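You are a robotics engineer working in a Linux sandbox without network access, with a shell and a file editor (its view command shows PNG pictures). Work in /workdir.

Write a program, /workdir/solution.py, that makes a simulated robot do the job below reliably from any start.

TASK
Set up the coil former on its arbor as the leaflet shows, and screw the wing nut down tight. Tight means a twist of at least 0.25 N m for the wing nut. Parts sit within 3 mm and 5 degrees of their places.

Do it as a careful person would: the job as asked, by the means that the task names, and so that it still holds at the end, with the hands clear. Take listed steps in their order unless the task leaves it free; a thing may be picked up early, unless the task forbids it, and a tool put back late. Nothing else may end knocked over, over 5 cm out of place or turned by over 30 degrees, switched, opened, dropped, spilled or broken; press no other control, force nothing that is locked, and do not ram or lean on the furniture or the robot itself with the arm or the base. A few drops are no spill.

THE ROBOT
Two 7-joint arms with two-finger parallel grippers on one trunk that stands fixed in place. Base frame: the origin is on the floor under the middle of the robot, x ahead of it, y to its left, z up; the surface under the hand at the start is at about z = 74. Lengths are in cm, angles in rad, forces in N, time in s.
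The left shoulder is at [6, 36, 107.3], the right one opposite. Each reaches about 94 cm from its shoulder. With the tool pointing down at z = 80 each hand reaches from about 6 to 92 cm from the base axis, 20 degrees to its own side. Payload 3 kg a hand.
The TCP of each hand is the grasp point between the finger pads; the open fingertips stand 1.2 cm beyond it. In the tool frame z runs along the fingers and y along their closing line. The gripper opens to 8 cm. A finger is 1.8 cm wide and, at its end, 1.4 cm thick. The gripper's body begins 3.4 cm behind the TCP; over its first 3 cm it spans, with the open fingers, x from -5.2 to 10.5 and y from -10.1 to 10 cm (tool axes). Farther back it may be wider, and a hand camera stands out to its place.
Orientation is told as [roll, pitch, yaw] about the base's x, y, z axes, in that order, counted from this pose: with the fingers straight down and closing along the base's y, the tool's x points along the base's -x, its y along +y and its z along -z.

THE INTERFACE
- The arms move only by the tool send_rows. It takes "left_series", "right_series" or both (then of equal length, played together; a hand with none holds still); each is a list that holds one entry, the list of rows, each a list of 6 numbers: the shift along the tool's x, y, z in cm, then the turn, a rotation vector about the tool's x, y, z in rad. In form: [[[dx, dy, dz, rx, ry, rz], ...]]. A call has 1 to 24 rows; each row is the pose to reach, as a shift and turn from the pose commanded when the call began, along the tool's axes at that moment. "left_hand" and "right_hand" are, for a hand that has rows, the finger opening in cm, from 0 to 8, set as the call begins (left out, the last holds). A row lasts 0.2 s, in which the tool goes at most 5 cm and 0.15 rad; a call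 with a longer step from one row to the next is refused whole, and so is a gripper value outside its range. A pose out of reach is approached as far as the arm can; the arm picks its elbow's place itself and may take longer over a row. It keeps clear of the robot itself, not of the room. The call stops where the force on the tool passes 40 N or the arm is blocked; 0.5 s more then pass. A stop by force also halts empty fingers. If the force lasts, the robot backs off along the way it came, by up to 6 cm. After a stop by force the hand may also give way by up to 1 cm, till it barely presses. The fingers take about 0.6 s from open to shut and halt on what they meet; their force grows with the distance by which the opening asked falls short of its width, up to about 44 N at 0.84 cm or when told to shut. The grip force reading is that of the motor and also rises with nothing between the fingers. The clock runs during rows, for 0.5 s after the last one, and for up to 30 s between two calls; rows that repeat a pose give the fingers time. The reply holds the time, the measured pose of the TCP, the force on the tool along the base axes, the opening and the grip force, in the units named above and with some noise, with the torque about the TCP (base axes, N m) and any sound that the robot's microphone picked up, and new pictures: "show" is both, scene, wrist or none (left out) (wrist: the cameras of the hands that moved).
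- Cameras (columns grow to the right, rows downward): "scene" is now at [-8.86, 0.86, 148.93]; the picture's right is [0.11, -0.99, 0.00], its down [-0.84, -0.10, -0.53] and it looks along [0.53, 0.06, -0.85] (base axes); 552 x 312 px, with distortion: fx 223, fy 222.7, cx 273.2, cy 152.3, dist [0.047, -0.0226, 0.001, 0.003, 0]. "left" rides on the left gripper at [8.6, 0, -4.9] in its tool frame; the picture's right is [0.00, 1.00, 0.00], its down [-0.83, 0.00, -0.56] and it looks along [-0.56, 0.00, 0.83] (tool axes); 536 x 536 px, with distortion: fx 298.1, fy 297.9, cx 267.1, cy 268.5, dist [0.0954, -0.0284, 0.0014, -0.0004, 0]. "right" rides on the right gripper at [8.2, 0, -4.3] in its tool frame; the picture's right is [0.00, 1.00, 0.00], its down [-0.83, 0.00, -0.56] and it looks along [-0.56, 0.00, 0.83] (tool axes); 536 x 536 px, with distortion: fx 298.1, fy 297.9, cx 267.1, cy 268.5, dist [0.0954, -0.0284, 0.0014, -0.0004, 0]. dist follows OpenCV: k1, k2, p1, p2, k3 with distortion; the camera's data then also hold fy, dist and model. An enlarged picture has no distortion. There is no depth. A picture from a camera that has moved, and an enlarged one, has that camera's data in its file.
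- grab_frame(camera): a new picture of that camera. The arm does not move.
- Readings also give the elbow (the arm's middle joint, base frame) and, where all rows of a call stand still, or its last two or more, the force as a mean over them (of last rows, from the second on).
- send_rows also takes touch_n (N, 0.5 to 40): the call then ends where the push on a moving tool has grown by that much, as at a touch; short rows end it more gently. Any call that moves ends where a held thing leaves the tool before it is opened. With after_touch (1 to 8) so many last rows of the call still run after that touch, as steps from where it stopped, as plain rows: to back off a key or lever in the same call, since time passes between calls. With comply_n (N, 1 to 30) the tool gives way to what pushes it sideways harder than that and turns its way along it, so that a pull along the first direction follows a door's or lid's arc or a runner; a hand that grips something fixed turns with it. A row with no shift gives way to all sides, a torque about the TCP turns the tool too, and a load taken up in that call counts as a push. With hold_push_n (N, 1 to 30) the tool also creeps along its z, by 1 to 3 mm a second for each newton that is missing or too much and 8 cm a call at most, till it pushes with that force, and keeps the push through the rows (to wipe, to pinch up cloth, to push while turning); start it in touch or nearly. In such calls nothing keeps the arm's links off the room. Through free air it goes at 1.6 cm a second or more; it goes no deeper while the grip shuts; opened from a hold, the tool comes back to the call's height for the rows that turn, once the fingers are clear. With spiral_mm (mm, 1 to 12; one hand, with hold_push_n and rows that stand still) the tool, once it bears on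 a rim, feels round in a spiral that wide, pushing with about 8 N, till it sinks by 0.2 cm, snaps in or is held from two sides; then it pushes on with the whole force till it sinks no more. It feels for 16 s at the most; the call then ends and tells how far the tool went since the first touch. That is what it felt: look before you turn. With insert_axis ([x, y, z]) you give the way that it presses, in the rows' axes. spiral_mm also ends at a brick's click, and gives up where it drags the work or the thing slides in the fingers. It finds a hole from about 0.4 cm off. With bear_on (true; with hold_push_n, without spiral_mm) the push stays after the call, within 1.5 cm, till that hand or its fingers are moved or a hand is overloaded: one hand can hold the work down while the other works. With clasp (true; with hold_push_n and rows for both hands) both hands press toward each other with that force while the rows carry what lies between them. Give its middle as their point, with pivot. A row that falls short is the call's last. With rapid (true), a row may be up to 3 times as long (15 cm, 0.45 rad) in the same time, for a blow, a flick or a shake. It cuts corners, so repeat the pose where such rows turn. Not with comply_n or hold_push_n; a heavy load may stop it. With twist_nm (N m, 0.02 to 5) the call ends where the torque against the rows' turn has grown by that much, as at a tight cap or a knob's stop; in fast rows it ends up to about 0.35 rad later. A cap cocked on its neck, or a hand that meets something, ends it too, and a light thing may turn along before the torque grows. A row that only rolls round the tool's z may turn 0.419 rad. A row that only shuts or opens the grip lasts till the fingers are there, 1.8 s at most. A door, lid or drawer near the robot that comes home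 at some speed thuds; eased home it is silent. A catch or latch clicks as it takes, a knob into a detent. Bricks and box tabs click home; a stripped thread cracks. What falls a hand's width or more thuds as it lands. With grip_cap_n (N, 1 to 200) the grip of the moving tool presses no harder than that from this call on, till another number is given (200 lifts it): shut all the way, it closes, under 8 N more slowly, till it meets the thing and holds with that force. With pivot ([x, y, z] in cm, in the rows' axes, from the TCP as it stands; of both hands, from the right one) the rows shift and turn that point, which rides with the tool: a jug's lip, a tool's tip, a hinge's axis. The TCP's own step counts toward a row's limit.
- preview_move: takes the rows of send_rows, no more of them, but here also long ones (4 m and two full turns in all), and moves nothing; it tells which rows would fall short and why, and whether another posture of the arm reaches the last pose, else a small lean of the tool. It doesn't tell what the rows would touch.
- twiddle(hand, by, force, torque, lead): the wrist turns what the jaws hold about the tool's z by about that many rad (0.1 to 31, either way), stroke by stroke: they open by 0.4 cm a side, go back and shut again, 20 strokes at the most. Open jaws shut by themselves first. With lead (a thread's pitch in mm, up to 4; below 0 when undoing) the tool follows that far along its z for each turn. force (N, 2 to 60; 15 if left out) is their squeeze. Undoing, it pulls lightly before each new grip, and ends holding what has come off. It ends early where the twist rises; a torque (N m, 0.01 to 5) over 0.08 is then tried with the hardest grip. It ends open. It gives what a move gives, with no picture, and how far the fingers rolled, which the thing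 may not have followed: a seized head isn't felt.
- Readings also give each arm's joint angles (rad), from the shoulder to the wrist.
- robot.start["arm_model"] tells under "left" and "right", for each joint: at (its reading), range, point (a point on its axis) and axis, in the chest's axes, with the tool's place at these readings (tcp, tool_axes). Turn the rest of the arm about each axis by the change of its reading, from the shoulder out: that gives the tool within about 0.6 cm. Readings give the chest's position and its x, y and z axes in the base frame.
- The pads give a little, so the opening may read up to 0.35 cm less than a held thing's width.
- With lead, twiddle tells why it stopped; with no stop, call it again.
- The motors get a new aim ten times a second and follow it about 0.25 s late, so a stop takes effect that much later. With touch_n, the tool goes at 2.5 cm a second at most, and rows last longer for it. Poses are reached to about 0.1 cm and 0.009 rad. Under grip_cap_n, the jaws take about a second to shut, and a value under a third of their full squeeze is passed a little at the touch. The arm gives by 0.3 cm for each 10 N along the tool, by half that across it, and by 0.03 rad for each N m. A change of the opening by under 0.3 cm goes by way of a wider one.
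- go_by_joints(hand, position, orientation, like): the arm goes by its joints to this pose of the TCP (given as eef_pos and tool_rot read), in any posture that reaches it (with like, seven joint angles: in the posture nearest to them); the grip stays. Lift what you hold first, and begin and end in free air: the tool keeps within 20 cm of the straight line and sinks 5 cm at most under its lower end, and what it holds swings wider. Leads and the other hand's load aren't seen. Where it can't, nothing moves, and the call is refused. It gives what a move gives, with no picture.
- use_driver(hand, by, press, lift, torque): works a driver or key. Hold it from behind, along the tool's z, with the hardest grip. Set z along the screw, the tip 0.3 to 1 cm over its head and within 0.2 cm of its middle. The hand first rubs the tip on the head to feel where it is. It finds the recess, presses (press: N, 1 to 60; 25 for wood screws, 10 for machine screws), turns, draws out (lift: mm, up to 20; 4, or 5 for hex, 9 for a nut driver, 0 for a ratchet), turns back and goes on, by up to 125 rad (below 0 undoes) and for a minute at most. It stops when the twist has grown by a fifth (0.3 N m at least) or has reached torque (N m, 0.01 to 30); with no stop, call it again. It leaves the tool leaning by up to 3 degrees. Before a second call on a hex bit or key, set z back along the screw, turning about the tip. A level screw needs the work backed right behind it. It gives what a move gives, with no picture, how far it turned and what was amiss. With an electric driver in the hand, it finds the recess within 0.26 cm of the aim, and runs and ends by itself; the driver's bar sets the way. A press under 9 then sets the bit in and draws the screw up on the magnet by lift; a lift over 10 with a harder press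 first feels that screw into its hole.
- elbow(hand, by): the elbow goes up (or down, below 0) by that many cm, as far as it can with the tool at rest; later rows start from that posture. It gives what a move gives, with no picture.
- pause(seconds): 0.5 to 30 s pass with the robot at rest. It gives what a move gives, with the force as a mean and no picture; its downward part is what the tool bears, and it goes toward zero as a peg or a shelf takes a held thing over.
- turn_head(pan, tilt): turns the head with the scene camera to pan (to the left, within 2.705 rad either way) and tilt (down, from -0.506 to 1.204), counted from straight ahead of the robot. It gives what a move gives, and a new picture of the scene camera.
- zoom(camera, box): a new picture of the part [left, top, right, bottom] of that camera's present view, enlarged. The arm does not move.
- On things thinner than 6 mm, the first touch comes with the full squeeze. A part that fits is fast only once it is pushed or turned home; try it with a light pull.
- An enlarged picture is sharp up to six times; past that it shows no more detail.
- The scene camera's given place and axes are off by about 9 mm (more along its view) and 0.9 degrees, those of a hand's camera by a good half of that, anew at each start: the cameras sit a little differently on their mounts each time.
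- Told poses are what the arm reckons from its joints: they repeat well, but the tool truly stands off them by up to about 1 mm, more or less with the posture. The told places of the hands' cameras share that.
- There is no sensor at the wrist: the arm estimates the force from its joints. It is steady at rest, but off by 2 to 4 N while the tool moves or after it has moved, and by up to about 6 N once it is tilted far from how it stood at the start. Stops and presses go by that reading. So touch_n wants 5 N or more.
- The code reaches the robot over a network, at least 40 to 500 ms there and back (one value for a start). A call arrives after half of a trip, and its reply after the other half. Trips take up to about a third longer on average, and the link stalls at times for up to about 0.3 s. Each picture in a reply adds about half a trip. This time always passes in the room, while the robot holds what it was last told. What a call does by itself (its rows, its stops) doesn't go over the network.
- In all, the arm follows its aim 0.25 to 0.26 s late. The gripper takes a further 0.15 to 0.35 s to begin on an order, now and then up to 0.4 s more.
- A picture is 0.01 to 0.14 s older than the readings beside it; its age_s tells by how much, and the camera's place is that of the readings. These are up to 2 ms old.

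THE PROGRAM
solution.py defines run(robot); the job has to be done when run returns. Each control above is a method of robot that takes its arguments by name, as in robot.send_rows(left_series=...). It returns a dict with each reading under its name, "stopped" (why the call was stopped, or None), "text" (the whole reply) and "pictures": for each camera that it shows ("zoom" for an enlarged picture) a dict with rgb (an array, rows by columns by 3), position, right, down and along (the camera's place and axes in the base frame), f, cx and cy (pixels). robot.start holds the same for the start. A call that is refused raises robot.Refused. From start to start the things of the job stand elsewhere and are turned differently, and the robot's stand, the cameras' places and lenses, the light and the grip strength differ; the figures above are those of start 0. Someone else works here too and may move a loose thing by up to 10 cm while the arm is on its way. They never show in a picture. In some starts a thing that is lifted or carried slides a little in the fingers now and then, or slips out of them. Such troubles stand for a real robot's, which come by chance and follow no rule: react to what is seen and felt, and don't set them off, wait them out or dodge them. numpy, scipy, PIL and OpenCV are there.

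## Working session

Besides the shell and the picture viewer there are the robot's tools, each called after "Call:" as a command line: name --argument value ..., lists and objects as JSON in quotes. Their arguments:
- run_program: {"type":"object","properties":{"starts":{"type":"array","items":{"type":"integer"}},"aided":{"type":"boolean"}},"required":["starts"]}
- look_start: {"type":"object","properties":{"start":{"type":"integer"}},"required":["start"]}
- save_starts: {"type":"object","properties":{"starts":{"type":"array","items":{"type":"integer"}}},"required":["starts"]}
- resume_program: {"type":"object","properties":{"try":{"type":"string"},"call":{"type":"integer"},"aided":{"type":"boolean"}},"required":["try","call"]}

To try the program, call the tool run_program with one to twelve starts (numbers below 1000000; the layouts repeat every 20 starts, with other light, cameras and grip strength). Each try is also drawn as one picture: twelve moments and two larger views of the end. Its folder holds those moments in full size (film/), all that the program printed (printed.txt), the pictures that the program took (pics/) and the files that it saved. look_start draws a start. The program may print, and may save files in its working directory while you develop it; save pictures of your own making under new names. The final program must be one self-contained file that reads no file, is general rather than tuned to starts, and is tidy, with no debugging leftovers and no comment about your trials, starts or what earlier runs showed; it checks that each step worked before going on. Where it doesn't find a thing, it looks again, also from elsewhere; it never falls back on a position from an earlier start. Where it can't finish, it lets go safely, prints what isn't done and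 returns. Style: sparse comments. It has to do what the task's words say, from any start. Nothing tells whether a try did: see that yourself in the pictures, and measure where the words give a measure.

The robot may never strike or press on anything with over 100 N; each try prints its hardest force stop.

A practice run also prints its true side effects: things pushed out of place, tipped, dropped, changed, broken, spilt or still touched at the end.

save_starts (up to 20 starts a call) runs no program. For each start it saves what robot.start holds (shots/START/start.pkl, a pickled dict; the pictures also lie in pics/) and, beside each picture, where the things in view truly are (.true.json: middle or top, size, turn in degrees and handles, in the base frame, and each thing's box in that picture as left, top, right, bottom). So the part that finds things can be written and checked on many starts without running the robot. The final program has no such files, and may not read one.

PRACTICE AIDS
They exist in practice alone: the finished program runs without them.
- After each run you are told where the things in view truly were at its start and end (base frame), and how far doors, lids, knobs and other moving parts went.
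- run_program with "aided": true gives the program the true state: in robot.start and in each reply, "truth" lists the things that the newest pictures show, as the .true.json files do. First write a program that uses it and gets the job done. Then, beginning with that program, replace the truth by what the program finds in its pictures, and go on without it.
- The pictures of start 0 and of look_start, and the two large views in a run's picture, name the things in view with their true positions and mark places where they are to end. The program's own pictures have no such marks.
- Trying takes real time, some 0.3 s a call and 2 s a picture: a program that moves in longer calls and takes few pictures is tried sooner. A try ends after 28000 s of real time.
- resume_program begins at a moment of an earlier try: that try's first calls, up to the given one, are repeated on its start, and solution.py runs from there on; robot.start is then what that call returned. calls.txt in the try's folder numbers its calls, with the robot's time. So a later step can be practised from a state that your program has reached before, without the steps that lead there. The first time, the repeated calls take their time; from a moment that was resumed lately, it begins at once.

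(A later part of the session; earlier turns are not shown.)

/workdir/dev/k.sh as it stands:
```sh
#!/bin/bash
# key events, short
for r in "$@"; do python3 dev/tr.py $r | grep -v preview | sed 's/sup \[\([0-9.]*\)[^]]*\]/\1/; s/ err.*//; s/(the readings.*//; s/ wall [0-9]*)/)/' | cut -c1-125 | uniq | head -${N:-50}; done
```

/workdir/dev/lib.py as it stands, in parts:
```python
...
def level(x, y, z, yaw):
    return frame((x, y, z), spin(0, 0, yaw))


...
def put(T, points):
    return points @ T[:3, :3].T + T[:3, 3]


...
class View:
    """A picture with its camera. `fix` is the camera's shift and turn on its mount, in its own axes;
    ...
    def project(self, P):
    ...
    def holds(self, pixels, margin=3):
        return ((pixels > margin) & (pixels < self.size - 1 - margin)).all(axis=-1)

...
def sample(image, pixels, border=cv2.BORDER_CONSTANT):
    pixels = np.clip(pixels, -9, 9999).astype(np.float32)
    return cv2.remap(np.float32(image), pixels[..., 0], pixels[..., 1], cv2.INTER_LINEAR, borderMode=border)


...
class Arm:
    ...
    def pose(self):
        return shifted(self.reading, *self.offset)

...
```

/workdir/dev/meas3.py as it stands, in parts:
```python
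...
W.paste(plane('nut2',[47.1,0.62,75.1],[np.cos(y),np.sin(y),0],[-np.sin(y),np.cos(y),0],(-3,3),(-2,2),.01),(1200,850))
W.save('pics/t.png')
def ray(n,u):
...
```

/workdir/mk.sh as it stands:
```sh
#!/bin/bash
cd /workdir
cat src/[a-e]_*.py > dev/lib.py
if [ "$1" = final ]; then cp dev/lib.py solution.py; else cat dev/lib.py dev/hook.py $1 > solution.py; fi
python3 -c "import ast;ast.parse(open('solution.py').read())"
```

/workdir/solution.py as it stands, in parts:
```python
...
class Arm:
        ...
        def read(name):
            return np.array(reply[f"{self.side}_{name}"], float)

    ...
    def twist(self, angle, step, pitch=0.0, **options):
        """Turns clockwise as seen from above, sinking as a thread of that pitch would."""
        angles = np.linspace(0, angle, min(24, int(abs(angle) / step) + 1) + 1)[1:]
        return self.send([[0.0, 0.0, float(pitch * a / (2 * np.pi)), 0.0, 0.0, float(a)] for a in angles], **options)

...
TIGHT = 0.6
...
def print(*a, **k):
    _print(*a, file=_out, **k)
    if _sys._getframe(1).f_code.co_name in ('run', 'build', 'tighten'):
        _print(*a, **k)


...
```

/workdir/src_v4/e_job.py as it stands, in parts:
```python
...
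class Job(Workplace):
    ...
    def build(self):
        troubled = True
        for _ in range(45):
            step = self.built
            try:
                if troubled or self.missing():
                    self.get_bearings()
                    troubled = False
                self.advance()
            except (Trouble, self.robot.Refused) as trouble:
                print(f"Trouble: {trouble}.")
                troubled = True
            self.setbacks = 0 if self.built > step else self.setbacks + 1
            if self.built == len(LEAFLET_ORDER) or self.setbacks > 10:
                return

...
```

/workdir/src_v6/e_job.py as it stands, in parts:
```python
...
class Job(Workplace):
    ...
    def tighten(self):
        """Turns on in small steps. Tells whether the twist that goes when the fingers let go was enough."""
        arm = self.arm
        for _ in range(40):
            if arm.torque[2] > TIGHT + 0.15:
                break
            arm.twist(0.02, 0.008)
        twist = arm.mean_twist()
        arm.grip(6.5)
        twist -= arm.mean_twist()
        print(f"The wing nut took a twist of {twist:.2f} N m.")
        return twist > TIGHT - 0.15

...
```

Call:
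run_program --starts '[34,35,33,37,13,15,17,18,20,21,22,23]' --aided true

```text
start 34: the program ran to its end; ended at 599 s after 332 calls; force stops 0; side effects: none; picture: runs/028_start34/film.png
truly, at the start (base frame, cm): former cheek middle [35.6, 14.1, 75.9], turned -66.0 degrees; large former block middle [33.9, -4.1, 74.8], turned 144.0 degrees; former cheek middle [43.5, 17.9, 75.9], turned -64.0 degrees; small former block middle [42.1, -17.7, 74.8], turned 9.0 degrees; former cheek middle [51.5, 21.7, 75.9], turned -62.0 degrees; clamp collar middle [54.0, -0.8, 74.5], turned 50.0 degrees; wing nut middle [51.6, -10.7, 75.2], turned 90.0 degrees; coil former leaflet middle [68.4, -1.0, 87.3], turned -90.0 degrees; cheek rest middle [43.5, 17.9, 74.8], turned -64.0 degrees; scrap tray middle [48.5, 38.0, 75.2], turned -90.0 degrees; clutch spindle middle [46.0, 52.3, 79.6], turned -90.0 degrees; gear cover middle [46.0, 54.0, 79.8], turned -90.0 degrees
truly, at the end (base frame, cm): former cheek middle [46.0, -1.0, 78.4], turned -90.0 degrees; large former block middle [46.0, -1.0, 79.5], turned 90.0 degrees; former cheek middle [46.0, -1.0, 80.5], turned -90.0 degrees; small former block middle [46.0, -1.0, 81.6], turned 90.0 degrees; former cheek middle [46.0, -1.0, 82.6], turned -90.0 degrees; clamp collar middle [46.0, -1.0, 83.4], turned 103.0 degrees; wing nut middle [46.0, -1.0, 85.1], turned 5.0 degrees; gear cover middle [46.0, 54.0, 79.8], turned -90.0 degrees; scrap tray middle [48.5, 38.0, 75.2], turned -90.0 degrees; new gear middle [47.0, 68.5, 77.0], turned -90.0 degrees; gear block middle [47.0, 68.5, 74.9], turned -90.0 degrees; gearbox leaflet middle [68.4, 54.0, 87.3], turned -90.0 degrees
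Trouble: the wing nut slipped out of the fingers.
The wing nut took a twist of 1.02 N m.
Done: the former is built and the wing nut is tight.

start 35: the program ran to its end; ended at 667 s after 334 calls; force stops 0; side effects: none; picture: runs/028_start35/film.png
truly, at the start (base frame, cm): former cheek middle [33.8, 32.7, 75.9], turned -83.0 degrees; large former block middle [45.1, -9.5, 74.8], turned 160.0 degrees; former cheek middle [42.5, 34.0, 75.9], turned -81.0 degrees; small former block middle [33.2, 21.0, 74.8], turned -169.0 degrees; former cheek middle [51.2, 35.4, 75.9], turned -79.0 degrees; clamp collar middle [42.7, 21.7, 74.5], turned -85.0 degrees; wing nut middle [34.4, 0.8, 75.2], turned 120.0 degrees; clutch spindle middle [51.0, 67.3, 79.6], turned -90.0 degrees; gear cover middle [51.0, 69.0, 79.8], turned -90.0 degrees; scrap tray middle [53.5, 53.0, 75.2], turned -90.0 degrees; stripped gear middle [51.0, 69.7, 78.6], turned -90.0 degrees; cheek rest middle [42.5, 34.0, 74.8], turned -81.0 degrees; coil former leaflet middle [71.4, 11.4, 87.3], turned -91.0 degrees; gearbox leaflet middle [73.4, 69.0, 87.3], turned -90.0 degrees
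truly, at the end (base frame, cm): former cheek middle [51.0, 14.0, 82.6], turned -90.0 degrees; large former block middle [51.0, 14.0, 79.5], turned 90.0 degrees; former cheek middle [51.0, 14.0, 80.5], turned -90.0 degrees; small former block middle [51.0, 14.0, 81.6], turned -90.0 degrees; former cheek middle [51.0, 14.0, 78.4], turned -90.0 degrees; clamp collar middle [51.0, 14.0, 83.4], turned -85.0 degrees; wing nut middle [51.0, 14.0, 85.1], turned -176.0 degrees; gear cover middle [51.0, 69.0, 79.8], turned -90.0 degrees; cheek rest middle [42.5, 34.0, 74.8], turned -81.0 degrees; scrap tray middle [53.5, 53.0, 75.2], turned -90.0 degrees
Trouble: the wing nut is not where it was.
Trouble: the wing nut slipped out of the fingers.
The wing nut took a twist of 0.65 N m.
Done: the former is built and the wing nut is tight.

start 33: the program ran to its end; ended at 600 s after 359 calls; force stops 0; side effects: none; picture: runs/028_start33/film.png
truly, at the start (base frame, cm): former cheek middle [54.3, 21.6, 75.9], turned -110.0 degrees; large former block middle [75.9, -19.8, 74.8], turned -116.0 degrees; former cheek middle [62.6, 18.9, 75.9], turned -108.0 degrees; small former block middle [57.4, -5.5, 74.8], turned -134.0 degrees; former cheek middle [71.0, 16.1, 75.9], turned -106.0 degrees; clamp collar middle [60.3, -13.8, 74.5], turned 106.0 degrees; wing nut middle [64.3, -25.1, 75.2], turned -22.0 degrees; cheek rest middle [62.6, 18.9, 74.8], turned -108.0 degrees; clutch spindle middle [71.0, 52.3, 79.6], turned -90.0 degrees; scrap tray middle [73.5, 38.0, 75.2], turned -90.0 degrees; gear cover middle [71.0, 54.0, 79.8], turned -90.0 degrees
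truly, at the end (base frame, cm): former cheek middle [71.0, -1.0, 82.6], turned -89.0 degrees; large former block middle [71.0, -1.0, 79.5], turned -89.0 degrees; former cheek middle [71.0, -1.0, 80.5], turned -89.0 degrees; small former block middle [71.0, -1.0, 81.6], turned -89.0 degrees; former cheek middle [71.0, -1.0, 78.4], turned -89.0 degrees; clamp collar middle [71.0, -1.0, 83.4], turned 106.0 degrees; wing nut middle [71.0, -1.0, 85.1], turned 179.0 degrees
Trouble: the wing nut slipped out of the fingers.
Trouble: the fingers missed the wing nut.
The wing nut took a twist of 0.99 N m.
Done: the former is built and the wing nut is tight.

start 37: the program ran to its end; ended at 555 s after 343 calls; force stops 0; side effects: none; picture: runs/028_start37/film.png
truly, at the start (base frame, cm): former cheek middle [43.1, 19.7, 75.9], turned -90.0 degrees; large former block middle [41.0, -11.2, 74.8], turned -149.0 degrees; former cheek middle [51.9, 20.1, 75.9], turned -88.0 degrees; small former block middle [47.0, -23.4, 74.8], turned -82.0 degrees; former cheek middle [60.7, 20.4, 75.9], turned -86.0 degrees; clamp collar middle [43.7, 5.6, 74.5], turned 87.0 degrees; wing nut middle [60.2, 9.8, 75.2], turned 63.0 degrees; clutch spindle middle [56.0, 52.3, 79.6], turned -90.0 degrees; gear cover middle [56.0, 54.0, 79.8], turned -90.0 degrees; stripped gear middle [56.0, 54.7, 78.6], turned -90.0 degrees; scrap tray middle [58.5, 38.0, 75.2], turned -90.0 degrees; gearbox leaflet middle [78.4, 54.0, 87.3], turned -90.0 degrees; cheek rest middle [51.9, 20.1, 74.8], turned -88.0 degrees; new gear middle [57.0, 68.5, 77.0], turned -90.0 degrees; gear block middle [57.0, 68.5, 74.9], turned -90.0 degrees
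truly, at the end (base frame, cm): former cheek middle [56.0, -1.0, 82.6], turned -90.0 degrees; large former block middle [56.0, -1.0, 79.5], turned -90.0 degrees; former cheek middle [56.0, -1.0, 78.4], turned -90.0 degrees; former cheek middle [56.0, -1.0, 80.5], turned -90.0 degrees; clamp collar middle [56.0, -1.0, 83.4], turned 87.0 degrees; wing nut middle [56.0, -1.0, 85.1], turned 10.0 degrees; gear cover middle [56.0, 54.0, 79.8], turned -90.0 degrees; clutch spindle middle [56.0, 52.3, 79.6], turned -90.0 degrees
Trouble: the large block slipped out of the fingers.
Trouble: the wing nut slipped out of the fingers.
The wing nut took a twist of 0.62 N m.
Done: the former is built and the wing nut is tight.

start 13: the program ran to its end; ended at 612 s after 337 calls; force stops 0; side effects: none; picture: runs/028_start13/film.png
truly, at the start (base frame, cm): former cheek middle [54.3, 21.6, 75.9], turned -110.0 degrees; large former block middle [75.9, -19.8, 74.8], turned -116.0 degrees; former cheek middle [62.6, 18.9, 75.9], turned -108.0 degrees; small former block middle [57.4, -5.5, 74.8], turned -134.0 degrees; former cheek middle [71.0, 16.1, 75.9], turned -106.0 degrees; clamp collar middle [60.3, -13.8, 74.5], turned 106.0 degrees; wing nut middle [64.3, -25.1, 75.2], turned -22.0 degrees; clutch spindle middle [71.0, 52.3, 79.6], turned -90.0 degrees; gear cover middle [71.0, 54.0, 79.8], turned -90.0 degrees; stripped gear middle [71.0, 54.7, 78.6], turned -90.0 degrees; scrap tray middle [73.5, 38.0, 75.2], turned -90.0 degrees; cheek rest middle [62.6, 18.9, 74.8], turned -108.0 degrees
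truly, at the end (base frame, cm): former cheek middle [71.0, -1.0, 82.6], turned -91.0 degrees; large former block middle [71.0, -1.0, 79.5], turned -89.0 degrees; former cheek middle [71.0, -1.0, 80.5], turned -89.0 degrees; small former block middle [71.0, -1.0, 81.6], turned -89.0 degrees; former cheek middle [71.0, -1.0, 78.4], turned -89.0 degrees; clamp collar middle [71.0, -1.0, 83.4], turned 106.0 degrees; wing nut middle [71.0, -1.0, 85.1], turned -98.0 degrees
Trouble: the wing nut slipped out of the fingers.
The wing nut took a twist of 0.53 N m.
Done: the former is built and the wing nut is tight.

start 15: the program ran to its end; ended at 675 s after 368 calls; force stops 0; side effects: none; picture: runs/028_start15/film.png
truly, at the start (base frame, cm): former cheek middle [33.7, 32.7, 75.9], turned -83.0 degrees; large former block middle [45.1, -9.5, 74.8], turned 160.0 degrees; former cheek middle [42.4, 34.1, 75.9], turned -81.0 degrees; small former block middle [33.2, 21.0, 74.8], turned -169.0 degrees; former cheek middle [51.1, 35.4, 75.9], turned -79.0 degrees; clamp collar middle [42.7, 21.7, 74.5], turned -85.0 degrees; wing nut middle [34.4, 0.8, 75.2], turned 120.0 degrees; cheek rest middle [42.4, 34.1, 74.8], turned -81.0 degrees; coil former leaflet middle [71.4, 11.4, 87.3], turned -91.0 degrees; scrap tray middle [53.5, 53.0, 75.2], turned -90.0 degrees; clutch spindle middle [51.0, 67.3, 79.6], turned -90.0 degrees; gear cover middle [51.0, 69.0, 79.8], turned -90.0 degrees
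truly, at the end (base frame, cm): former cheek middle [51.0, 14.0, 82.6], turned -90.0 degrees; large former block middle [51.0, 14.0, 79.5], turned 90.0 degrees; former cheek middle [51.0, 14.0, 80.5], turned -90.0 degrees; small former block middle [51.0, 14.0, 81.6], turned -90.0 degrees; former cheek middle [51.0, 14.0, 78.4], turned -90.0 degrees; clamp collar middle [51.0, 14.0, 83.4], turned -85.0 degrees; wing nut middle [51.0, 14.0, 85.1], turned 14.0 degrees; gear cover middle [51.0, 69.0, 79.8], turned -90.0 degrees; cheek rest middle [42.4, 34.1, 74.8], turned -81.0 degrees; scrap tray middle [53.5, 53.0, 75.2], turned -90.0 degrees
Trouble: the cheek slipped out of the fingers.
Trouble: the wing nut slipped out of the fingers.
The wing nut took a twist of 0.61 N m.
Done: the former is built and the wing nut is tight.

start 17: the program ran to its end; ended at 502 s after 315 calls; force stops 0; side effects: none; picture: runs/028_start17/film.png
truly, at the start (base frame, cm): former cheek middle [43.1, 19.7, 75.9], turned -90.0 degrees; large former block middle [41.0, -11.2, 74.8], turned -149.0 degrees; former cheek middle [51.9, 20.1, 75.9], turned -88.0 degrees; small former block middle [47.0, -23.4, 74.8], turned -82.0 degrees; former cheek middle [60.7, 20.4, 75.9], turned -86.0 degrees; clamp collar middle [43.7, 5.6, 74.5], turned 87.0 degrees; wing nut middle [60.2, 9.8, 75.2], turned 63.0 degrees; clutch spindle middle [56.0, 52.3, 79.6], turned -90.0 degrees; gear cover middle [56.0, 54.0, 79.8], turned -90.0 degrees; stripped gear middle [56.0, 54.7, 78.6], turned -90.0 degrees; scrap tray middle [58.5, 38.0, 75.2], turned -90.0 degrees; gearbox leaflet middle [78.4, 54.0, 87.3], turned -90.0 degrees; cheek rest middle [51.9,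 20.1, 74.8], turned -88.0 degrees; new gear middle [57.0, 68.5, 77.0], turned -90.0 degrees; gear block middle [57.0, 68.5, 74.9], turned -90.0 degrees
truly, at the end (base frame, cm): former cheek middle [56.0, -1.0, 82.6], turned -90.0 degrees; large former block middle [56.0, -1.0, 79.5], turned -90.0 degrees; former cheek middle [56.0, -1.0, 78.4], turned -90.0 degrees; former cheek middle [56.0, -1.0, 80.5], turned -90.0 degrees; clamp collar middle [56.0, -1.0, 83.4], turned 87.0 degrees; wing nut middle [56.0, -1.0, 85.1], turned 10.0 degrees; gear cover middle [56.0, 54.0, 79.8], turned -90.0 degrees
Trouble: the large block is not where it was.
Trouble: the wing nut slipped out of the fingers.
The wing nut took a twist of 0.73 N m.
Done: the former is built and the wing nut is tight.

start 18: the program ran to its end; ended at 639 s after 394 calls; force stops 1, the hardest at 40 N; side effects: none; picture: runs/028_start18/film.png
truly, at the start (base frame, cm): former cheek middle [62.7, 17.2, 75.9], turned -132.0 degrees; large former block middle [52.5, 8.8, 74.8], turned -45.0 degrees; former cheek middle [69.4, 11.5, 75.9], turned -130.0 degrees; small former block middle [39.0, -4.5, 74.8], turned 116.0 degrees; former cheek middle [76.2, 5.9, 75.9], turned -128.0 degrees; clamp collar middle [60.1, -14.6, 74.5], turned 53.0 degrees; wing nut middle [47.5, -12.2, 75.2], turned 110.0 degrees; coil former leaflet middle [79.2, -15.6, 87.3], turned -134.0 degrees; cheek rest middle [69.4, 11.5, 74.8], turned -130.0 degrees
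truly, at the end (base frame, cm): former cheek middle [63.6, -1.5, 82.6], turned -135.0 degrees; former cheek middle [63.7, -1.5, 78.4], turned -135.0 degrees; former cheek middle [63.6, -1.4, 80.5], turned -135.0 degrees; clamp collar middle [63.6, -1.5, 83.4], turned 52.0 degrees; wing nut middle [63.6, -1.4, 85.1], turned 27.0 degrees
Trouble: the cheek slipped out of the fingers.
Trouble: the cheek does not sit in the fingers as it should.
Trouble: the collar slipped out of the fingers.
Trouble: the wing nut slipped out of the fingers.
The wing nut took a twist of 0.81 N m.
Done: the former is built and the wing nut is tight.

start 20: the program ran to its end; ended at 767 s after 470 calls; force stops 1, the hardest at 40 N; side effects: none; picture: runs/028_start20/film.png
truly, at the start (base frame, cm): former cheek middle [29.2, 18.9, 75.9], turned -75.0 degrees; large former block middle [27.2, -18.4, 74.8], turned -7.0 degrees; former cheek middle [37.6, 21.5, 75.9], turned -73.0 degrees; small former block middle [28.3, 3.8, 74.8], turned 55.0 degrees; former cheek middle [46.0, 24.2, 75.9], turned -71.0 degrees; clamp collar middle [53.6, 3.3, 74.5], turned 94.0 degrees; wing nut middle [41.3, -17.9, 75.2], turned -123.0 degrees; coil former leaflet middle [67.2, 3.8, 87.3], turned -91.0 degrees; scrap tray middle [48.5, 43.0, 75.2], turned -90.0 degrees; clutch spindle middle [46.0, 57.3, 79.6], turned -90.0 degrees; gear cover middle [46.0, 59.0, 79.8], turned -90.0 degrees; stripped gear middle [46.0, 59.7, 78.6], turned -90.0 degrees; gearbox leaflet middle [68.4, 59.0, 87.3], turned -90.0 degrees; cheek rest middle [37.6, 21.5, 74.8], turned -73.0 degrees
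truly, at the end (base frame, cm): former cheek middle [46.0, 4.0, 82.6], turned -90.0 degrees; former cheek middle [46.0, 4.0, 78.4], turned -90.0 degrees; former cheek middle [46.0, 4.0, 80.5], turned -90.0 degrees; clamp collar middle [46.0, 4.0, 83.4], turned 91.0 degrees; wing nut middle [46.0, 4.0, 85.1], turned 167.0 degrees; gear cover middle [46.0, 59.0, 79.8], turned -90.0 degrees; scrap tray middle [48.5, 43.0, 75.2], turned -90.0 degrees; new gear middle [47.0, 73.5, 77.0], turned -90.0 degrees
Trouble: the wing nut slipped out of the fingers.
Trouble: the fingers missed the wing nut.
Trouble: the fingers missed the wing nut.
The wing nut took a twist of 0.66 N m.
Done: the former is built and the wing nut is tight.

start 21: the program ran to its end; ended at 518 s after 298 calls; force stops 0; side effects: none; picture: runs/028_start21/film.png
truly, at the start (base frame, cm): former cheek middle [43.9, 28.0, 75.9], turned -84.0 degrees; large former block middle [57.4, -7.9, 74.8], turned 113.0 degrees; former cheek middle [52.6, 29.1, 75.9], turned -82.0 degrees; small former block middle [43.2, 7.4, 74.8], turned 4.0 degrees; former cheek middle [61.3, 30.3, 75.9], turned -80.0 degrees; clamp collar middle [52.5, 3.5, 74.5], turned -82.0 degrees; wing nut middle [47.3, -5.3, 75.2], turned -150.0 degrees; coil former leaflet middle [78.3, 12.1, 87.3], turned -88.0 degrees; cheek rest middle [52.6, 29.1, 74.8], turned -82.0 degrees; scrap tray middle [58.5, 53.0, 75.2], turned -90.0 degrees; clutch spindle middle [56.0, 67.3, 79.6], turned -90.0 degrees; gear cover middle [56.0, 69.0, 79.8], turned -90.0 degrees; stripped gear middle [56.0, 69.7, 78.6], turned -90.0 degrees
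truly, at the end (base frame, cm): former cheek middle [56.0, 14.0, 82.6], turned -90.0 degrees; large former block middle [56.0, 14.0, 79.5], turned 90.0 degrees; former cheek middle [56.0, 14.0, 78.4], turned -90.0 degrees; former cheek middle [56.0, 14.0, 80.5], turned -90.0 degrees; clamp collar middle [56.0, 14.0, 83.4], turned -82.0 degrees; wing nut middle [56.0, 14.0, 85.1], turned -178.0 degrees; gear cover middle [56.0, 69.0, 79.8], turned -90.0 degrees; scrap tray middle [58.5, 53.0, 75.2], turned -90.0 degrees
Trouble: the wing nut slipped out of the fingers.
The wing nut took a twist of 0.92 N m.
Done: the former is built and the wing nut is tight.

start 22: the program ran to its end; ended at 554 s after 329 calls; force stops 0; side effects: none; picture: runs/028_start22/film.png
truly, at the start (base frame, cm): former cheek middle [34.8, 9.8, 75.9], turned -94.0 degrees; large former block middle [50.6, -36.2, 74.8], turned -138.0 degrees; former cheek middle [43.6, 9.4, 75.9], turned -92.0 degrees; small former block middle [42.0, -17.3, 74.8], turned 46.0 degrees; former cheek middle [52.4, 9.1, 75.9], turned -90.0 degrees; clamp collar middle [38.5, -5.6, 74.5], turned -14.0 degrees; wing nut middle [47.2, 0.7, 75.2], turned 170.0 degrees; coil former leaflet middle [73.5, -8.3, 87.3], turned -92.0 degrees; scrap tray middle [53.5, 28.0, 75.2], turned -90.0 degrees; clutch spindle middle [51.0, 42.3, 79.6], turned -90.0 degrees; gear cover middle [51.0, 44.0, 79.8], turned -90.0 degrees; stripped gear middle [51.0, 44.7, 78.6], turned -90.0 degrees; cheek rest middle [43.6, 9.4, 74.8], turned -92.0 degrees; gearbox leaflet middle [73.4, 44.0, 87.3], turned -90.0 degrees
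truly, at the end (base frame, cm): former cheek middle [51.0, -11.0, 82.6], turned -90.0 degrees; large former block middle [51.0, -11.0, 79.5], turned -90.0 degrees; former cheek middle [51.0, -11.0, 80.5], turned -90.0 degrees; small former block middle [51.0, -11.0, 81.6], turned 90.0 degrees; former cheek middle [51.0, -11.0, 78.4], turned -90.0 degrees; clamp collar middle [51.0, -11.0, 83.4], turned -14.0 degrees; wing nut middle [51.0, -11.0, 85.1], turned 161.0 degrees; gear cover middle [51.0, 44.0, 79.8], turned -90.0 degrees; new gear middle [52.0, 58.5, 77.0], turned -90.0 degrees; gear block middle [52.0, 58.5, 74.9], turned -90.0 degrees
Trouble: the wing nut slipped out of the fingers.
The wing nut took a twist of 0.76 N m.
Done: the former is built and the wing nut is tight.

start 23: the program ran to its end; ended at 682 s after 373 calls; force stops 0; side effects: none; picture: runs/028_start23/film.png
truly, at the start (base frame, cm): former cheek middle [33.7, 24.5, 75.9], turned -78.0 degrees; large former block middle [46.9, -11.8, 74.8], turned -77.0 degrees; former cheek middle [42.3, 26.6, 75.9], turned -76.0 degrees; small former block middle [27.4, 9.9, 74.8], turned 114.0 degrees; former cheek middle [50.8, 28.8, 75.9], turned -74.0 degrees; clamp collar middle [41.0, -1.9, 74.5], turned 91.0 degrees; wing nut middle [35.2, -6.0, 75.2], turned -91.0 degrees; coil former leaflet middle [67.5, 9.2, 87.3], turned -91.0 degrees; clutch spindle middle [46.0, 62.3, 79.6], turned -90.0 degrees; gear cover middle [46.0, 64.0, 79.8], turned -90.0 degrees; stripped gear middle [46.0, 64.7, 78.6], turned -90.0 degrees; scrap tray middle [48.5, 48.0, 75.2], turned -90.0 degrees; cheek rest middle [42.3, 26.6, 74.8], turned -76.0 degrees; gearbox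 leaflet middle [68.4, 64.0, 87.3], turned -90.0 degrees
truly, at the end (base frame, cm): former cheek middle [46.0, 9.0, 78.4], turned -90.0 degrees; former cheek middle [46.0, 9.0, 80.5], turned -90.0 degrees; former cheek middle [46.0, 9.0, 82.6], turned -90.0 degrees; clamp collar middle [46.0, 9.0, 83.4], turned 91.0 degrees; wing nut middle [46.0, 9.0, 85.1], turned -158.0 degrees; gear cover middle [46.0, 64.0, 79.8], turned -90.0 degrees; scrap tray middle [48.5, 48.0, 75.2], turned -90.0 degrees; cheek rest middle [42.3, 26.6, 74.8], turned -76.0 degrees
Trouble: the cheek slipped out of the fingers.
Trouble: the wing nut slipped out of the fingers.
The wing nut took a twist of 1.05 N m.
Done: the former is built and the wing nut is tight.
```

```bash
cd /workdir; dev/k.sh runs/028_start33 runs/028_start20 runs/028_start18 runs/028_start35; for s in 23 13; do grep -B3 -A22 "^tighten" runs/028_start$s/trace.txt | cut -c1-150 | sed 's/  */ /g'; done
```

```text
== runs/028_start33
  #166 r n4  -> [ 2.31 -0.78 13.72] [0.005, 0.002, 2.758] F[-1.2, -0.5, 0.7] Mz 0.05 w3.4 g0.1 q3 -0.1  ['heard: thud']
#166 TESTDROP wing nut [ 2.43 -0.72 13.71] yaw 1.19 tilt 3.14
#181 f047_wing True 0.81 [13.57 -3.94 1.14] yaw -0.60 tilt 1.58
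#190 Trouble: the fingers missed the wing nut.
#203 f050_wing True 0.76 [15.33 -1.85 1.61] yaw 0.85 tilt 2.16
#211 lay_down (built 6)
#225 f052_wing True 0.81 [14.57 -5.77 1.11] yaw -2.29 tilt 1.57
#233 lay_down (built 6)
#249 f054_wing True 0.78 [15.05 -5.97 0.12] yaw 2.51 tilt 0.01
#356 The wing nut took a twist of 0.99 N m.
#359 Done: the former is built and the wing nut is tight.
#359 cpu 43.883221958 wall 1010.2238357067108
== runs/028_start20
#39 nudge collar (built 0)
#75 f024_collar True 0.9 [5.68 7.78 0.03] yaw -0.14 tilt 0.01
#101 f029_cheek True 0.41 [ 0.06 -0.01 5.14] yaw -0.00 tilt 0.15
#111 lay_down (built 0)
#126 f031_cheek True 0.65 [ 11.98 -11.92 0.53] yaw 0.00 tilt 3.13
#242 TESTDROP wing nut [ 2.38 -0.43 14.22] yaw -0.24 tilt 3.14
#257 f060_wing True 0.8 [18.34 -8.69 1.03] yaw 1.59 tilt 1.56
  #265 r n4  -> [19.93 -8.68  2.09]  row 1 : the force on the tool passed its limit at 40 N 
#267 Trouble: the fingers missed the wing nut.
#279 f063_wing True 0.83 [16.15 -4.42 1.06] yaw 3.13 tilt 1.57
#288 Trouble: the fingers missed the wing nut.
#306 f066_wing True 0.76 [15.59 -2.56 1.56] yaw -2.28 tilt 2.16
#315 lay_down (built 6)
#330 f068_wing True 0.75 [15.7 -5.89 1.09] yaw 1.64 tilt 1.60
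#338 lay_down (built 6)
#354 f070_wing True 0.3 [15.36 -5.89 0.06] yaw -1.61 tilt 0.01
#467 The wing nut took a twist of 0.66 N m.
#470 Done: the former is built and the wing nut is tight.
#470 cpu 70.041035012 wall 1328.365080833435
== runs/028_start18
  #56 l n12  -> [-1.75 -0.72 12.98]  row 12 : the held thing left the tool
#76 f026_cheek True 0.71 [-10.82 -3.95 1.7 ] yaw 0.08 tilt 0.01
#157 Trouble: the cheek does not sit in the fingers as it should.
#159 lay_down (built 4)
#174 f048_cheek True 0.72 [ 3.08 -14.96 0.01] yaw 3.14 tilt 0.01
  #183 l n4  -> [  3.08 -15.07   1.27]  row 1 : the force on the tool passed its limit at 40 N 
  #204 l n14  -> [ 4.82  2.94 13.63]  row 12 : the held thing left the tool
#220 f057_collar True 0.81 [9.96 4.56 0. ] yaw 0.33 tilt 0.00
#247 TESTDROP wing nut [ 9.58 -1.89 11.02] yaw -2.01 tilt 3.14
#262 f065_wing True 0.82 [11.28 -1.97 -0. ] yaw 1.12 tilt 0.01
#271 lay_down (built 6)
#285 f068_wing True 0.82 [11.98 -5.86 0.03] yaw 1.12 tilt 0.01
#391 The wing nut took a twist of 0.81 N m.
#394 Done: the former is built and the wing nut is tight.
#394 cpu 52.853168 wall 1096.753313779831
== runs/028_start35
#162 Trouble: the wing nut is not where it was.
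#175 f048_wing True 0.77 [ 7.77 -15.96 0.08] yaw 0.82 tilt 0.01
  #186 r n4  -> [ 1.95 -4.11 13.61] [-0.002, 0.002, 2.384] F[0.7, 0.1, -0.1] Mz -0.04 w3.44 g0.0 q3 0.5  ['heard: thud']
#186 TESTDROP wing nut [ 1.98 -3.96 13.63] yaw 0.81 tilt 3.14
#201 f052_wing True 0.76 [ 3.06 -6.74 0.1 ] yaw 0.83 tilt 0.01
#210 lay_down (built 6)
#224 f055_wing True 0.8 [ 3.08 -11.99 0.06] yaw 0.82 tilt 0.01
#331 The wing nut took a twist of 0.65 N m.
#334 Done: the former is built and the wing nut is tight.
#334 cpu 39.021809423 wall 1084.9911818504333
 #357 t653.6 l n2 -> [-0.09 0.11 11.51] [-0.007, 0.002, 0.386] F[0.5, 0.3, -0.9] Mz 0.03 w6.51 g0.0 q3 -0.2 
 #358 t655.9 l n4 {'left_hand': 0.0} -> [-0.08 0.12 11.51] [-0.003, 0.002, 0.386] F[0.7, 0.2, -1.3] Mz -0.05 w1.89 g37.2 q3 -0.2 
 #359 t657.9 l n24 {'twist_nm': 0.3} -> [-0.02 0.03 11.51] [-0.004, -0.004, -0.286] F[0.5, -0.7, -0.1] Mz 0.04 w1.94 g36.8 q3 -0.1 STOP stopped in r
tighten (built 6 wall 1056)
 #360 t659.4 l n3 -> [-0.02 0.02 11.52] [-0.005, -0.003, -0.291] F[0.3, 1.2, -0.7] Mz 0.21 w1.94 g36.6 q3 -0.1 
 #361 t660.8 l n3 -> [-0.02 0.01 11.52] [-0.005, -0.003, -0.307] F[0.2, 0.1, -1.4] Mz 0.47 w1.94 g36.9 q3 -0.1 
 #362 t662.3 l n3 -> [-0.02 0. 11.52] [-0.005, 0.0, -0.319] F[-3.8, 1.4, -0.1] Mz 0.7 w1.94 g36.6 q3 -0.1 
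 #363 t663.7 l n3 -> [-0.02 0. 11.53] [-0.006, 0.003, -0.331] F[-3.0, 0.1, -0.5] Mz 1.08 w1.96 g36.9 q3 -0.1 
 #364 t665.0 l n0 {'seconds': 0.5} -> [-0.02 0. 11.52] [-0.005, 0.003, -0.335] F[-3.8, 0.1, -0.2] Mz 0.97 w1.97 g36.6 q3 -0.1 
 #365 t666.4 l n0 {'seconds': 0.5} -> [-0.02 0. 11.52] [-0.005, 0.003, -0.335] F[-3.8, -0.4, 0.7] Mz 0.89 w1.97 g37.1 q3 -0.1 
 #366 t667.7 l n0 {'seconds': 0.5} -> [-0.02 0. 11.52] [-0.005, 0.003, -0.335] F[-3.5, 0.1, -0.5] Mz 0.99 w1.96 g37.3 q3 -0.1 
 #367 t670.1 l n4 {'left_hand': 6.5} -> [-0.01 0.12 11.54] [-0.005, 0.0, -0.363] F[0.1, 0.1, -2.2] Mz -0.1 w6.48 g0.2 q3 -0.1 
 #368 t671.5 l n0 {'seconds': 0.5} -> [-0.01 0.12 11.54] [-0.005, 0.0, -0.363] F[0.2, 0.3, -2.4] Mz -0.1 w6.48 g0.1 q3 -0.1 
 #369 t672.8 l n0 {'seconds': 0.5} -> [-0.01 0.12 11.54] [-0.005, 0.0, -0.363] F[0.0, 0.3, -2.4] Mz -0.1 w6.48 g0.0 q3 -0.1 
 #370 t674.1 l n0 {'seconds': 0.5} -> [-0.01 0.12 11.54] [-0.005, 0.0, -0.363] F[-0.1, 0.5, -2.1] Mz -0.1 w6.48 g0.1 q3 -0.1 
The wing nut took a twist of 1.05 N m.
withdraw (built 7 wall 1152)
 #371 t675.6 l n3 -> [-0.03 0.1 15.51] [-0.005, 0.0, -0.363] F[0.1, 0.8, -0.8] Mz 0.04 w6.48 g0.0 q3 -0.1 
 #372 t678.2 l n9 -> [ 0.02 0.02 37.01] [-0.005, 0.0, -0.363] F[0.1, 0.4, -1.3] Mz -0.01 w6.48 g0.1 q3 -0.0 
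 #373 t681.5 l n12 -> [-41.13 -10.93 38.08] [-0.003, -0.002, 0.0] F[-0.5, -0.1, -2.4] Mz 0.01 w6.48 g0.0 q3 -0.5 
Done: the former is built and the wing nut is tight.
cpu 49.385084904 wall 1160.9590356349945
 #303 t558.3 r n11 -> [-0.1 -0.06 11.56] [-0.002, 0.004, 2.875] F[0.9, -0.1, 2.6] Mz -0.02 w6.47 g0.0 q3 0.5 
 #304 t560.5 r n4 {'right_hand': 0.0} -> [-0.13 -0.04 11.56] [-0.002, 0.002, 2.871] F[0.9, 0.0, 2.6] Mz 0.0 w1.89 g26.1 q3 0.5 
 #305 t565.3 r n24 {'twist_nm': 0.3} -> [-0.07 0.05 11.53] [0.002, -0.007, 1.143] F[2.1, -1.5, 0.4] Mz 0.1 w1.92 g26.1 q3 0.2 STOP stopped in row 15
tighten (built 6 wall 940)
 #306 t566.6 r n3 -> [-0.08 0.05 11.53] [0.002, -0.007, 1.134] F[2.3, -1.1, -0.5] Mz 0.3 w1.92 g26.3 q3 0.2 
 #307 t567.9 r n3 -> [-0.08 0.05 11.53] [0.002, -0.007, 1.112] F[1.8, -0.8, 0.0] Mz 0.3 w1.92 g25.7 q3 0.2 
 #308 t569.2 r n3 -> [-0.08 0.05 11.53] [0.002, -0.005, 1.093] F[2.2, 0.1, -0.2] Mz 0.2 w1.92 g25.8 q3 0.2 
 #309 t570.6 r n3 -> [-0.07 0.05 11.53] [0.002, -0.005, 1.07] F[1.9, 0.0, -0.6] Mz 0.28 w1.92 g25.6 q3 0.2 
 #310 t571.9 r n3 -> [-0.07 0.04 11.53] [0.0, -0.007, 1.053] F[1.6, -0.2, -0.4] Mz 0.41 w1.89 g25.9 q3 0.2 
 #311 t573.2 r n3 -> [-0.07 0.04 11.53] [0.0, -0.007, 1.03] F[2.3, 0.1, -0.1] Mz 0.19 w1.92 g26.0 q3 0.2 
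 #312 t574.5 r n3 -> [-0.07 0.05 11.53] [0.0, -0.007, 1.009] F[2.0, -0.6, -0.2] Mz 0.27 w1.92 g26.4 q3 0.2 
 #313 t575.8 r n3 -> [-0.08 0.05 11.53] [0.0, -0.007, 0.988] F[2.3, -1.0, -0.7] Mz 0.18 w1.92 g26.3 q3 0.2 
 #314 t577.2 r n3 -> [-0.08 0.05 11.53] [0.0, -0.007, 0.965] F[1.6, -1.0, 0.5] Mz 0.32 w1.92 g26.0 q3 0.2 
 #315 t578.5 r n3 -> [-0.09 0.05 11.53] [0.0, -0.007, 0.955] F[1.6, -0.4, 0.3] Mz 0.35 w1.92 g26.4 q3 0.2 
 #316 t579.8 r n3 -> [-0.09 0.06 11.53] [0.0, -0.007, 0.932] F[1.1, -0.1, 0.6] Mz 0.37 w1.92 g26.1 q3 0.1 
 #317 t581.1 r n3 -> [-0.09 0.06 11.53] [0.0, -0.007, 0.911] F[0.6, -0.6, 0.4] Mz 0.39 w1.92 g25.5 q3 0.1 
 #318 t582.5 r n3 -> [-0.09 0.06 11.53] [0.0, -0.005, 0.894] F[0.2, -0.7, 1.0] Mz 0.39 w1.92 g25.6 q3 0.1 
 #319 t583.8 r n3 -> [-0.09 0.06 11.53] [0.0, -0.006, 0.872] F[0.3, -0.8, 0.7] Mz 0.3 w1.92 g26.0 q3 0.1 
 #320 t585.1 r n3 -> [-0.09 0.05 11.53] [0.0, -0.007, 0.855] F[0.4, -0.8, 1.0] Mz 0.31 w1.89 g25.5 q3 0.1 
 #321 t586.4 r n3 -> [-0.09 0.05 11.53] [0.0, -0.007, 0.832] F[1.3, -0.9, 0.8] Mz 0.35 w1.92 g25.9 q3 0.1 
 #322 t587.7 r n3 -> [-0.09 0.05 11.53] [0.0, -0.007, 0.811] F[1.9, -0.3, 0.8] Mz 0.12 w1.92 g26.2 q3 0.1 
 #323 t589.0 r n3 -> [-0.09 0.06 11.53] [0.0, -0.007, 0.791] F[2.5, -0.2, 0.9] Mz 0.22 w1.92 g26.1 q3 0.1 
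 #324 t590.4 r n3 -> [-0.09 0.06 11.53] [0.0, -0.007, 0.773] F[2.9, -0.5, 0.7] Mz 0.2 w1.92 g26.1 q3 0.1 
 #325 t591.7 r n3 -> [-0.09 0.06 11.53] [0.0, -0.007, 0.754] F[2.4, -0.4, 0.6] Mz 0.53 w1.92 g25.8 q3 0.1 
 #326 t593.0 r n3 -> [-0.09 0.06 11.53] [0.0, -0.007, 0.738] F[3.0, -0.4, 0.2] Mz 0.63 w1.96 g25.5 q3 0.1 
 #327 t594.3 r n3 -> [-0.09 0.05 11.53] [0.0, -0.007, 0.728] F[2.3, -0.5, 0.0] Mz 0.85 w1.96 g26.0 q3 0.1 
```

```bash
cd /workdir; python3 dev/tr.py runs/028_start33 185 190; python3 dev/tr.py runs/028_start33 229 233;  python3 dev/tr.py runs/028_start20 261 267; python3 dev/tr.py runs/028_start20 284 288;  python3 dev/tr.py runs/028_start20 334 338; ls runs/028_start20/f06* runs/028_start33/f04[7-9]* runs/028_start33/f05[0-4]*
```

```text
 #185 t289.7 r n4 -> [14.44 -2.68 8.65] [0.0, -0.419, 2.54] F[-0.1, 0.2, 0.5] Mz 0.05 w6.38 g0.1 q3 -0.1 
 f048_confirm_wing sup 0.84 [13.64 -3.82 1.15] yaw -0.60 tilt 1.57 moved [-0.02 -0. 0.14] err [ 0.26 -0.15 0.23] yaw 0.4 tt 90
 #187 t291.0 r n3 -> [14.53 -2.57 6.58] [0.0, -0.417, 2.531] F[-1.3, -0.3, -0.2] Mz -0.02 w6.38 g0.0 q3 -0.1 
 #188 t293.8 r n11 {touch_n: 9} -> [14.48 -2.54 1.64] [-0.01, -0.419, 2.545] F[-1.1, 0.1, 0.5] Mz -0.07 w6.38 g0.0 q3 -0.1 
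 #189 t300.0 r n4 {h: 0.0} -> [14.46 -2.42 2.01] [-0.014, -0.416, 2.544] F[-1.3, -0.4, 5.0] Mz -0.02 w1.41 g30.2 q3 -0.1 
 #190 t302.4 r n4 {h: 6.400000000000001} -> [14.46 -2.41 2.03] [-0.012, -0.414, 2.545] F[-0.8, -0.8, -0.5] Mz 0.0 w6.42 g0.3 q3 -0.1 
Trouble: the fingers missed the wing nut.
get_bearings (built 6 wall 500)
 #229 t363.3 r n4 -> [15.75 -6.93 8.8 ] [0.0, -0.421, 0.85] F[-2.2, 0.4, 0.1] Mz -0.13 w6.4 g0.1 q3 -0.3 
 f053_confirm_wing sup 0.84 [14.67 -5.84 1.12] yaw -2.30 tilt 1.56 moved [-0.01 -0.01 0.13] err [-0.06 -0.2 0.22] yaw 0.3 tt 90
 #231 t364.7 r n3 -> [15.82 -7.03 6.89] [-0.007, -0.415, 0.845] F[-1.6, 0.5, 0.3] Mz -0.06 w6.4 g0.0 q3 -0.2 
 #232 t367.9 r n13 {touch_n: 9} -> [15.89 -7.14 1.86] [-0.007, -0.415, 0.845] F[-1.4, 0.8, 0.7] Mz -0.19 w6.4 g0.1 q3 -0.2 
 #233 t369.6 r n4 {h: 0.0} -> [15.89 -7.1 1.78] [-0.004, -0.41, 0.843] F[-1.1, 1.0, 0.0] Mz -0.05 w4.85 g30.0 q3 -0.2 
lay_down (built 6 wall 601)
 #261 t387.9 r n4 -> [19.74 -8.66 8.51] [0.003, -0.422, 1.592] F[0.9, -0.7, 0.0] Mz 0.17 w6.43 g0.1 q3 -1.9 
 f061_confirm_wing sup 0.88 [18.36 -8.71 1.05] yaw 1.59 tilt 1.56 moved [-0.02 0.01 0.01] err [-0.02 -0.2 0.05] yaw -0.2 tt 90
 #263 t389.3 r n3 -> [19.82 -8.7 6.53] [0.005, -0.415, 1.583] F[1.8, -0.3, -0.7] Mz 0.04 w6.43 g0.1 q3 -2.0 
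 #264 t392.0 r n11 {touch_n: 9} -> [19.87 -8.7 1.6 ] [0.005, -0.415, 1.583] F[1.4, 0.6, 0.9] Mz 0.04 w6.43 g0.0 q3 -2.3 
 #265 t393.5 r n4 {h: 0.0} -> [19.93 -8.68 2.09] [-0.009, -0.419, 1.59] F[1.8, -0.3, -0.2] Mz 0.16 w0.0 g15.6 q3 -2.3 STOP row 1 (right hand): the force on the tool passed its limit at 40 N 
 #266 t394.9 r n4 {h: 0.0} -> [19.96 -8.67 2.21] [-0.009, -0.419, 1.59] F[1.4, -0.6, -1.0] Mz 0.03 w0.0 g16.2 q3 -2.3 
 #267 t396.9 r n4 {h: 6.4} -> [19.96 -8.66 2.21] [-0.009, -0.419, 1.59] F[1.2, -0.7, -1.0] Mz 0.03 w6.4 g0.1 q3 -2.3 
Trouble: the fingers missed the wing nut.
get_bearings (built 6 wall 667)
 #285 t420.9 r n3 -> [16. -2.75 6.89] [-0.002, 0.225, 3.117] F[-0.4, 1.1, 0.7] Mz 0.04 w6.4 g0.1 q3 -0.5 
 #286 t423.9 r n12 {touch_n: 9} -> [15.99 -2.79 1.92] [0.0, 0.225, 3.126] F[0.3, 0.6, 0.5] Mz 0.06 w6.4 g0.2 q3 -0.3 
 #287 t425.9 r n4 {h: 0.0} -> [15.87 -2.59 2.47] [-0.01, 0.225, 3.122] F[0.4, -0.1, 12.0] Mz -0.19 w1.38 g26.9 q3 -0.3 
 #288 t428.7 r n4 {h: 6.4} -> [15.86 -2.54 2.67] [-0.016, 0.223, 3.119] F[-0.5, 1.0, 0.1] Mz -0.14 w6.43 g0.0 q3 -0.3 
Trouble: the fingers missed the wing nut.
get_bearings (built 6 wall 710)
 #334 t510.9 l n4 -> [14.04 -6.08 8.83] [0.002, -0.414, -1.503] F[-2.5, -0.7, -2.4] Mz 0.08 w6.37 g0.0 q3 0.4 
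 f069_confirm_wing sup 0.82 [15.68 -5.92 1.08] yaw 1.64 tilt 1.58 moved [-0.03 0.01 0.03] err [ 0.09 -0.09 -0.03] yaw -0.2 tt 90
 #336 t512.3 l n3 -> [14.05 -6.08 6.82] [-0.009, -0.405, -1.499] F[0.0, -0.3, -1.7] Mz 0.01 w6.37 g0.1 q3 0.4 
 #337 t515.3 l n12 {touch_n: 9} -> [14.05 -6. 1.78] [-0.018, -0.407, -1.496] F[-2.1, -0.5, -2.1] Mz 0.2 w6.37 g0.1 q3 0.5 
 #338 t517.1 l n4 {h: 0.0} -> [14.05 -6. 1.78] [-0.018, -0.407, -1.496] F[-2.1, -0.2, -2.1] Mz 0.18 w4.83 g26.6 q3 0.5 
lay_down (built 6 wall 827)
runs/028_start20/f060_examine_wing.jpg
runs/028_start20/f060_examine_wing.pkl
runs/028_start20/f061_confirm_wing.jpg
runs/028_start20/f062_strays_wing.jpg
runs/028_start20/f063_examine_wing.jpg
runs/028_start20/f063_examine_wing.pkl
runs/028_start20/f064_confirm_wing.jpg
runs/028_start20/f065_strays_wing.jpg
runs/028_start20/f066_examine_wing.jpg
runs/028_start20/f066_examine_wing.pkl
runs/028_start20/f067_confirm_wing.jpg
runs/028_start20/f068_examine_wing.jpg
runs/028_start20/f068_examine_wing.pkl
runs/028_start20/f069_confirm_wing.jpg
runs/028_start33/f047_examine_wing.jpg
runs/028_start33/f047_examine_wing.pkl
runs/028_start33/f048_confirm_wing.jpg
runs/028_start33/f049_strays_wing.jpg
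runs/028_start33/f050_examine_wing.jpg
runs/028_start33/f050_examine_wing.pkl
runs/028_start33/f051_confirm_wing.jpg
runs/028_start33/f052_examine_wing.jpg
runs/028_start33/f052_examine_wing.pkl
runs/028_start33/f053_confirm_wing.jpg
runs/028_start33/f054_examine_wing.jpg
runs/028_start33/f054_examine_wing.pkl
```

```bash
cd /workdir; python3 - <<'EOF'
def sub(path, a, b):
    s = open(path).read()
    assert s.count(a) == 1, (path, a, s.count(a))
    open(path, 'w').write(s.replace(a, b))
sub('src/e_job.py', '''        for _ in range(40):
            if arm.torque[2] > TIGHT + 0.15:
                break
            arm.twist(0.02, 0.008)
''', '''        for _ in range(45):
            if arm.torque[2] > TIGHT + 0.15:
                break
            arm.twist(0.02 if arm.torque[2] < TIGHT - 0.1 else 0.012, 0.008)
''')
EOF
./mk.sh final; awk 'length > 120 {print FILENAME": "FNR": "length}' src/*.py; python3 -m pyflakes solution.py 2>&1 | head; python3 - <<'EOF'
import ast, re, collections
s = open('/workdir/solution.py').read()
t = ast.parse(s)
names = set()
for n in ast.walk(t):
    if isinstance(n, (ast.FunctionDef, ast.ClassDef)): names.add(n.name)
    if isinstance(n, ast.Name) and isinstance(n.ctx, ast.Store): names.add(n.id)
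    if isinstance(n, ast.Attribute) and isinstance(n.ctx, ast.Store): names.add(n.attr)
    if isinstance(n, ast.arg): names.add(n.arg)
for n in sorted(names):
    if len(re.findall(r'\b' + n + r'\b', s)) < 2: print('once', n)
# unused args / locals
for f in ast.walk(t):
    if isinstance(f, ast.FunctionDef):
        loads = {n.id for n in ast.walk(f) if isinstance(n, ast.Name) and isinstance(n.ctx, ast.Load)}
        stores = {n.id for n in ast.walk(f) if isinstance(n, ast.Name) and isinstance(n.ctx, ast.Store)} | {a.arg for a in f.args.args}
        u = stores - loads - {'_', 'self'}
        if u: print(f.name, u)
attrs_s = {n.attr for n in ast.walk(t) if isinstance(n, ast.Attribute) and isinstance(n.ctx, ast.Store)}
attrs_l = {n.attr for n in ast.walk(t) if isinstance(n, ast.Attribute) and isinstance(n.ctx, ast.Load)}
print('attrs never read', attrs_s - attrs_l)
EOF
```

```text
src/c_arm.py: 181: 123
src/d_job.py: 163: 126
src/d_job.py: 276: 121
src/d_job.py: 329: 121
src/d_job.py: 334: 121
src/e_job.py: 97: 122
src/e_job.py: 110: 122
src/e_job.py: 115: 123
src/e_job.py: 125: 127
src/e_job.py: 128: 131
src/e_job.py: 247: 121
python3.13: No module named pyflakes
rims {'sign'}
flanks {'eye'}
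attrs never read {'upright'}
```

```bash
cd /workdir; ls shots | tr '\n' ' '; ls shots/0 shots/0/pics; python3 -c "
import json; d=json.load(open('shots/0/pics/000_scene.true.json')); 
for t in (d if isinstance(d,list) else d.get('things',d)):
    if 'leaflet' in str(t): print(t)
"; ls runs/028_start20/pics | head; cat runs/028_start20/pics/$(ls runs/028_start20/pics | grep json | sed -n 4p)
```

```text
0 1 10 11 12 13 14 15 16 17 18 19 2 3 4 5 6 7 8 9 shots/0:
pics
start.pkl

shots/0/pics:
000_left.json
000_left.png
000_left.true.json
000_right.json
000_right.png
000_right.true.json
000_scene.json
000_scene.png
000_scene.true.json
{'name': 'coil former leaflet', 'centre': [67.2, 3.8, 87.3], 'size': [42.0, 19.3, 26.5], 'yaw': -91.0, 'tilt': 0, 'foot_top_z': [74.0, 100.5], 'box': [238, 33, 347, 120]}
{'name': 'gearbox leaflet', 'centre': [68.3, 59.0, 87.3], 'size': [42.0, 19.3, 26.5], 'yaw': -90.0, 'tilt': 0, 'foot_top_z': [74.0, 100.5], 'box': [101, 24, 222, 108]}
000_left.json
000_left.png
000_right.json
000_right.png
000_scene.json
000_scene.png
006_right.json
006_right.png
007_zoom.json
007_zoom.png
{"position": [31.99, 3.48, 116.16], "right": [0.0002, 1.0, -0.0023], "down": [0.9883, 0.0001, 0.1523], "along": [0.1523, -0.0023, -0.9883], "f": 298.1, "cx": 267.1, "cy": 268.5, "fy": 297.9, "dist": [0.0954, -0.0284, 0.0014, -0.0004, 0], "model": "radial", "age_s": 0.033}
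```

```bash
cd /workdir; cat > dev/leaf.py <<'EOF'
import sys, glob, json; sys.path.insert(0, 'dev')
from lib import *
tiles = []
for s in range(20):
    L = None
    for f in glob.glob(f'shots/{s}/pics/*.true.json'):
        d = json.load(open(f)); d = d if isinstance(d, list) else d.get('things', d)
        for t in d:
            if t['name'] == 'coil former leaflet': L = t
    runs = [r for k in (s, s + 20) for r in sorted(glob.glob(f'runs/02[5-8]_start{k}'))]
    if L is None or not runs: print(s, 'none', L is None); continue
    T = level(*L['centre'], np.radians(L['yaw']))
    U, V = np.meshgrid(np.linspace(-21, 21, 420), np.linspace(15, -15, 300))
    P = put(T, np.dstack([U, V * np.sin(0.52) - 1.5, V * np.cos(0.52)]))
    best = (0, None)
    for f in sorted(glob.glob(runs[-1] + '/pics/*.json')):
        j = json.load(open(f))
        if 'position' not in j or 'scene' in f: continue
        j['rgb'] = np.zeros((536, 536, 3), np.uint8)
        v = View(j, bench=np.zeros(2)); px = v.project(P[::10, ::10])
        cov = (v.holds(px) & ((P[::10, ::10] - v.eye) @ v.pose[:3, 2] > 1)).mean()
        if cov > best[0]: best = (cov, f)
    j = json.load(open(best[1])); j['rgb'] = cv2.imread(best[1][:-4] + 'png')
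    v = View(j, bench=np.zeros(2))
    im = np.uint8(sample(j['rgb'], v.project(P)))
    cv2.putText(im, str(s), (4, 18), 0, 0.7, (0, 0, 255), 2); tiles.append(im)
while len(tiles) % 4: tiles.append(tiles[0] * 0)
cv2.imwrite('pics/t.png', np.vstack([np.hstack(tiles[k:k + 4]) for k in range(0, len(tiles), 4)]))
EOF
python3 dev/leaf.py
```

```text
13 none True
17 none True
```

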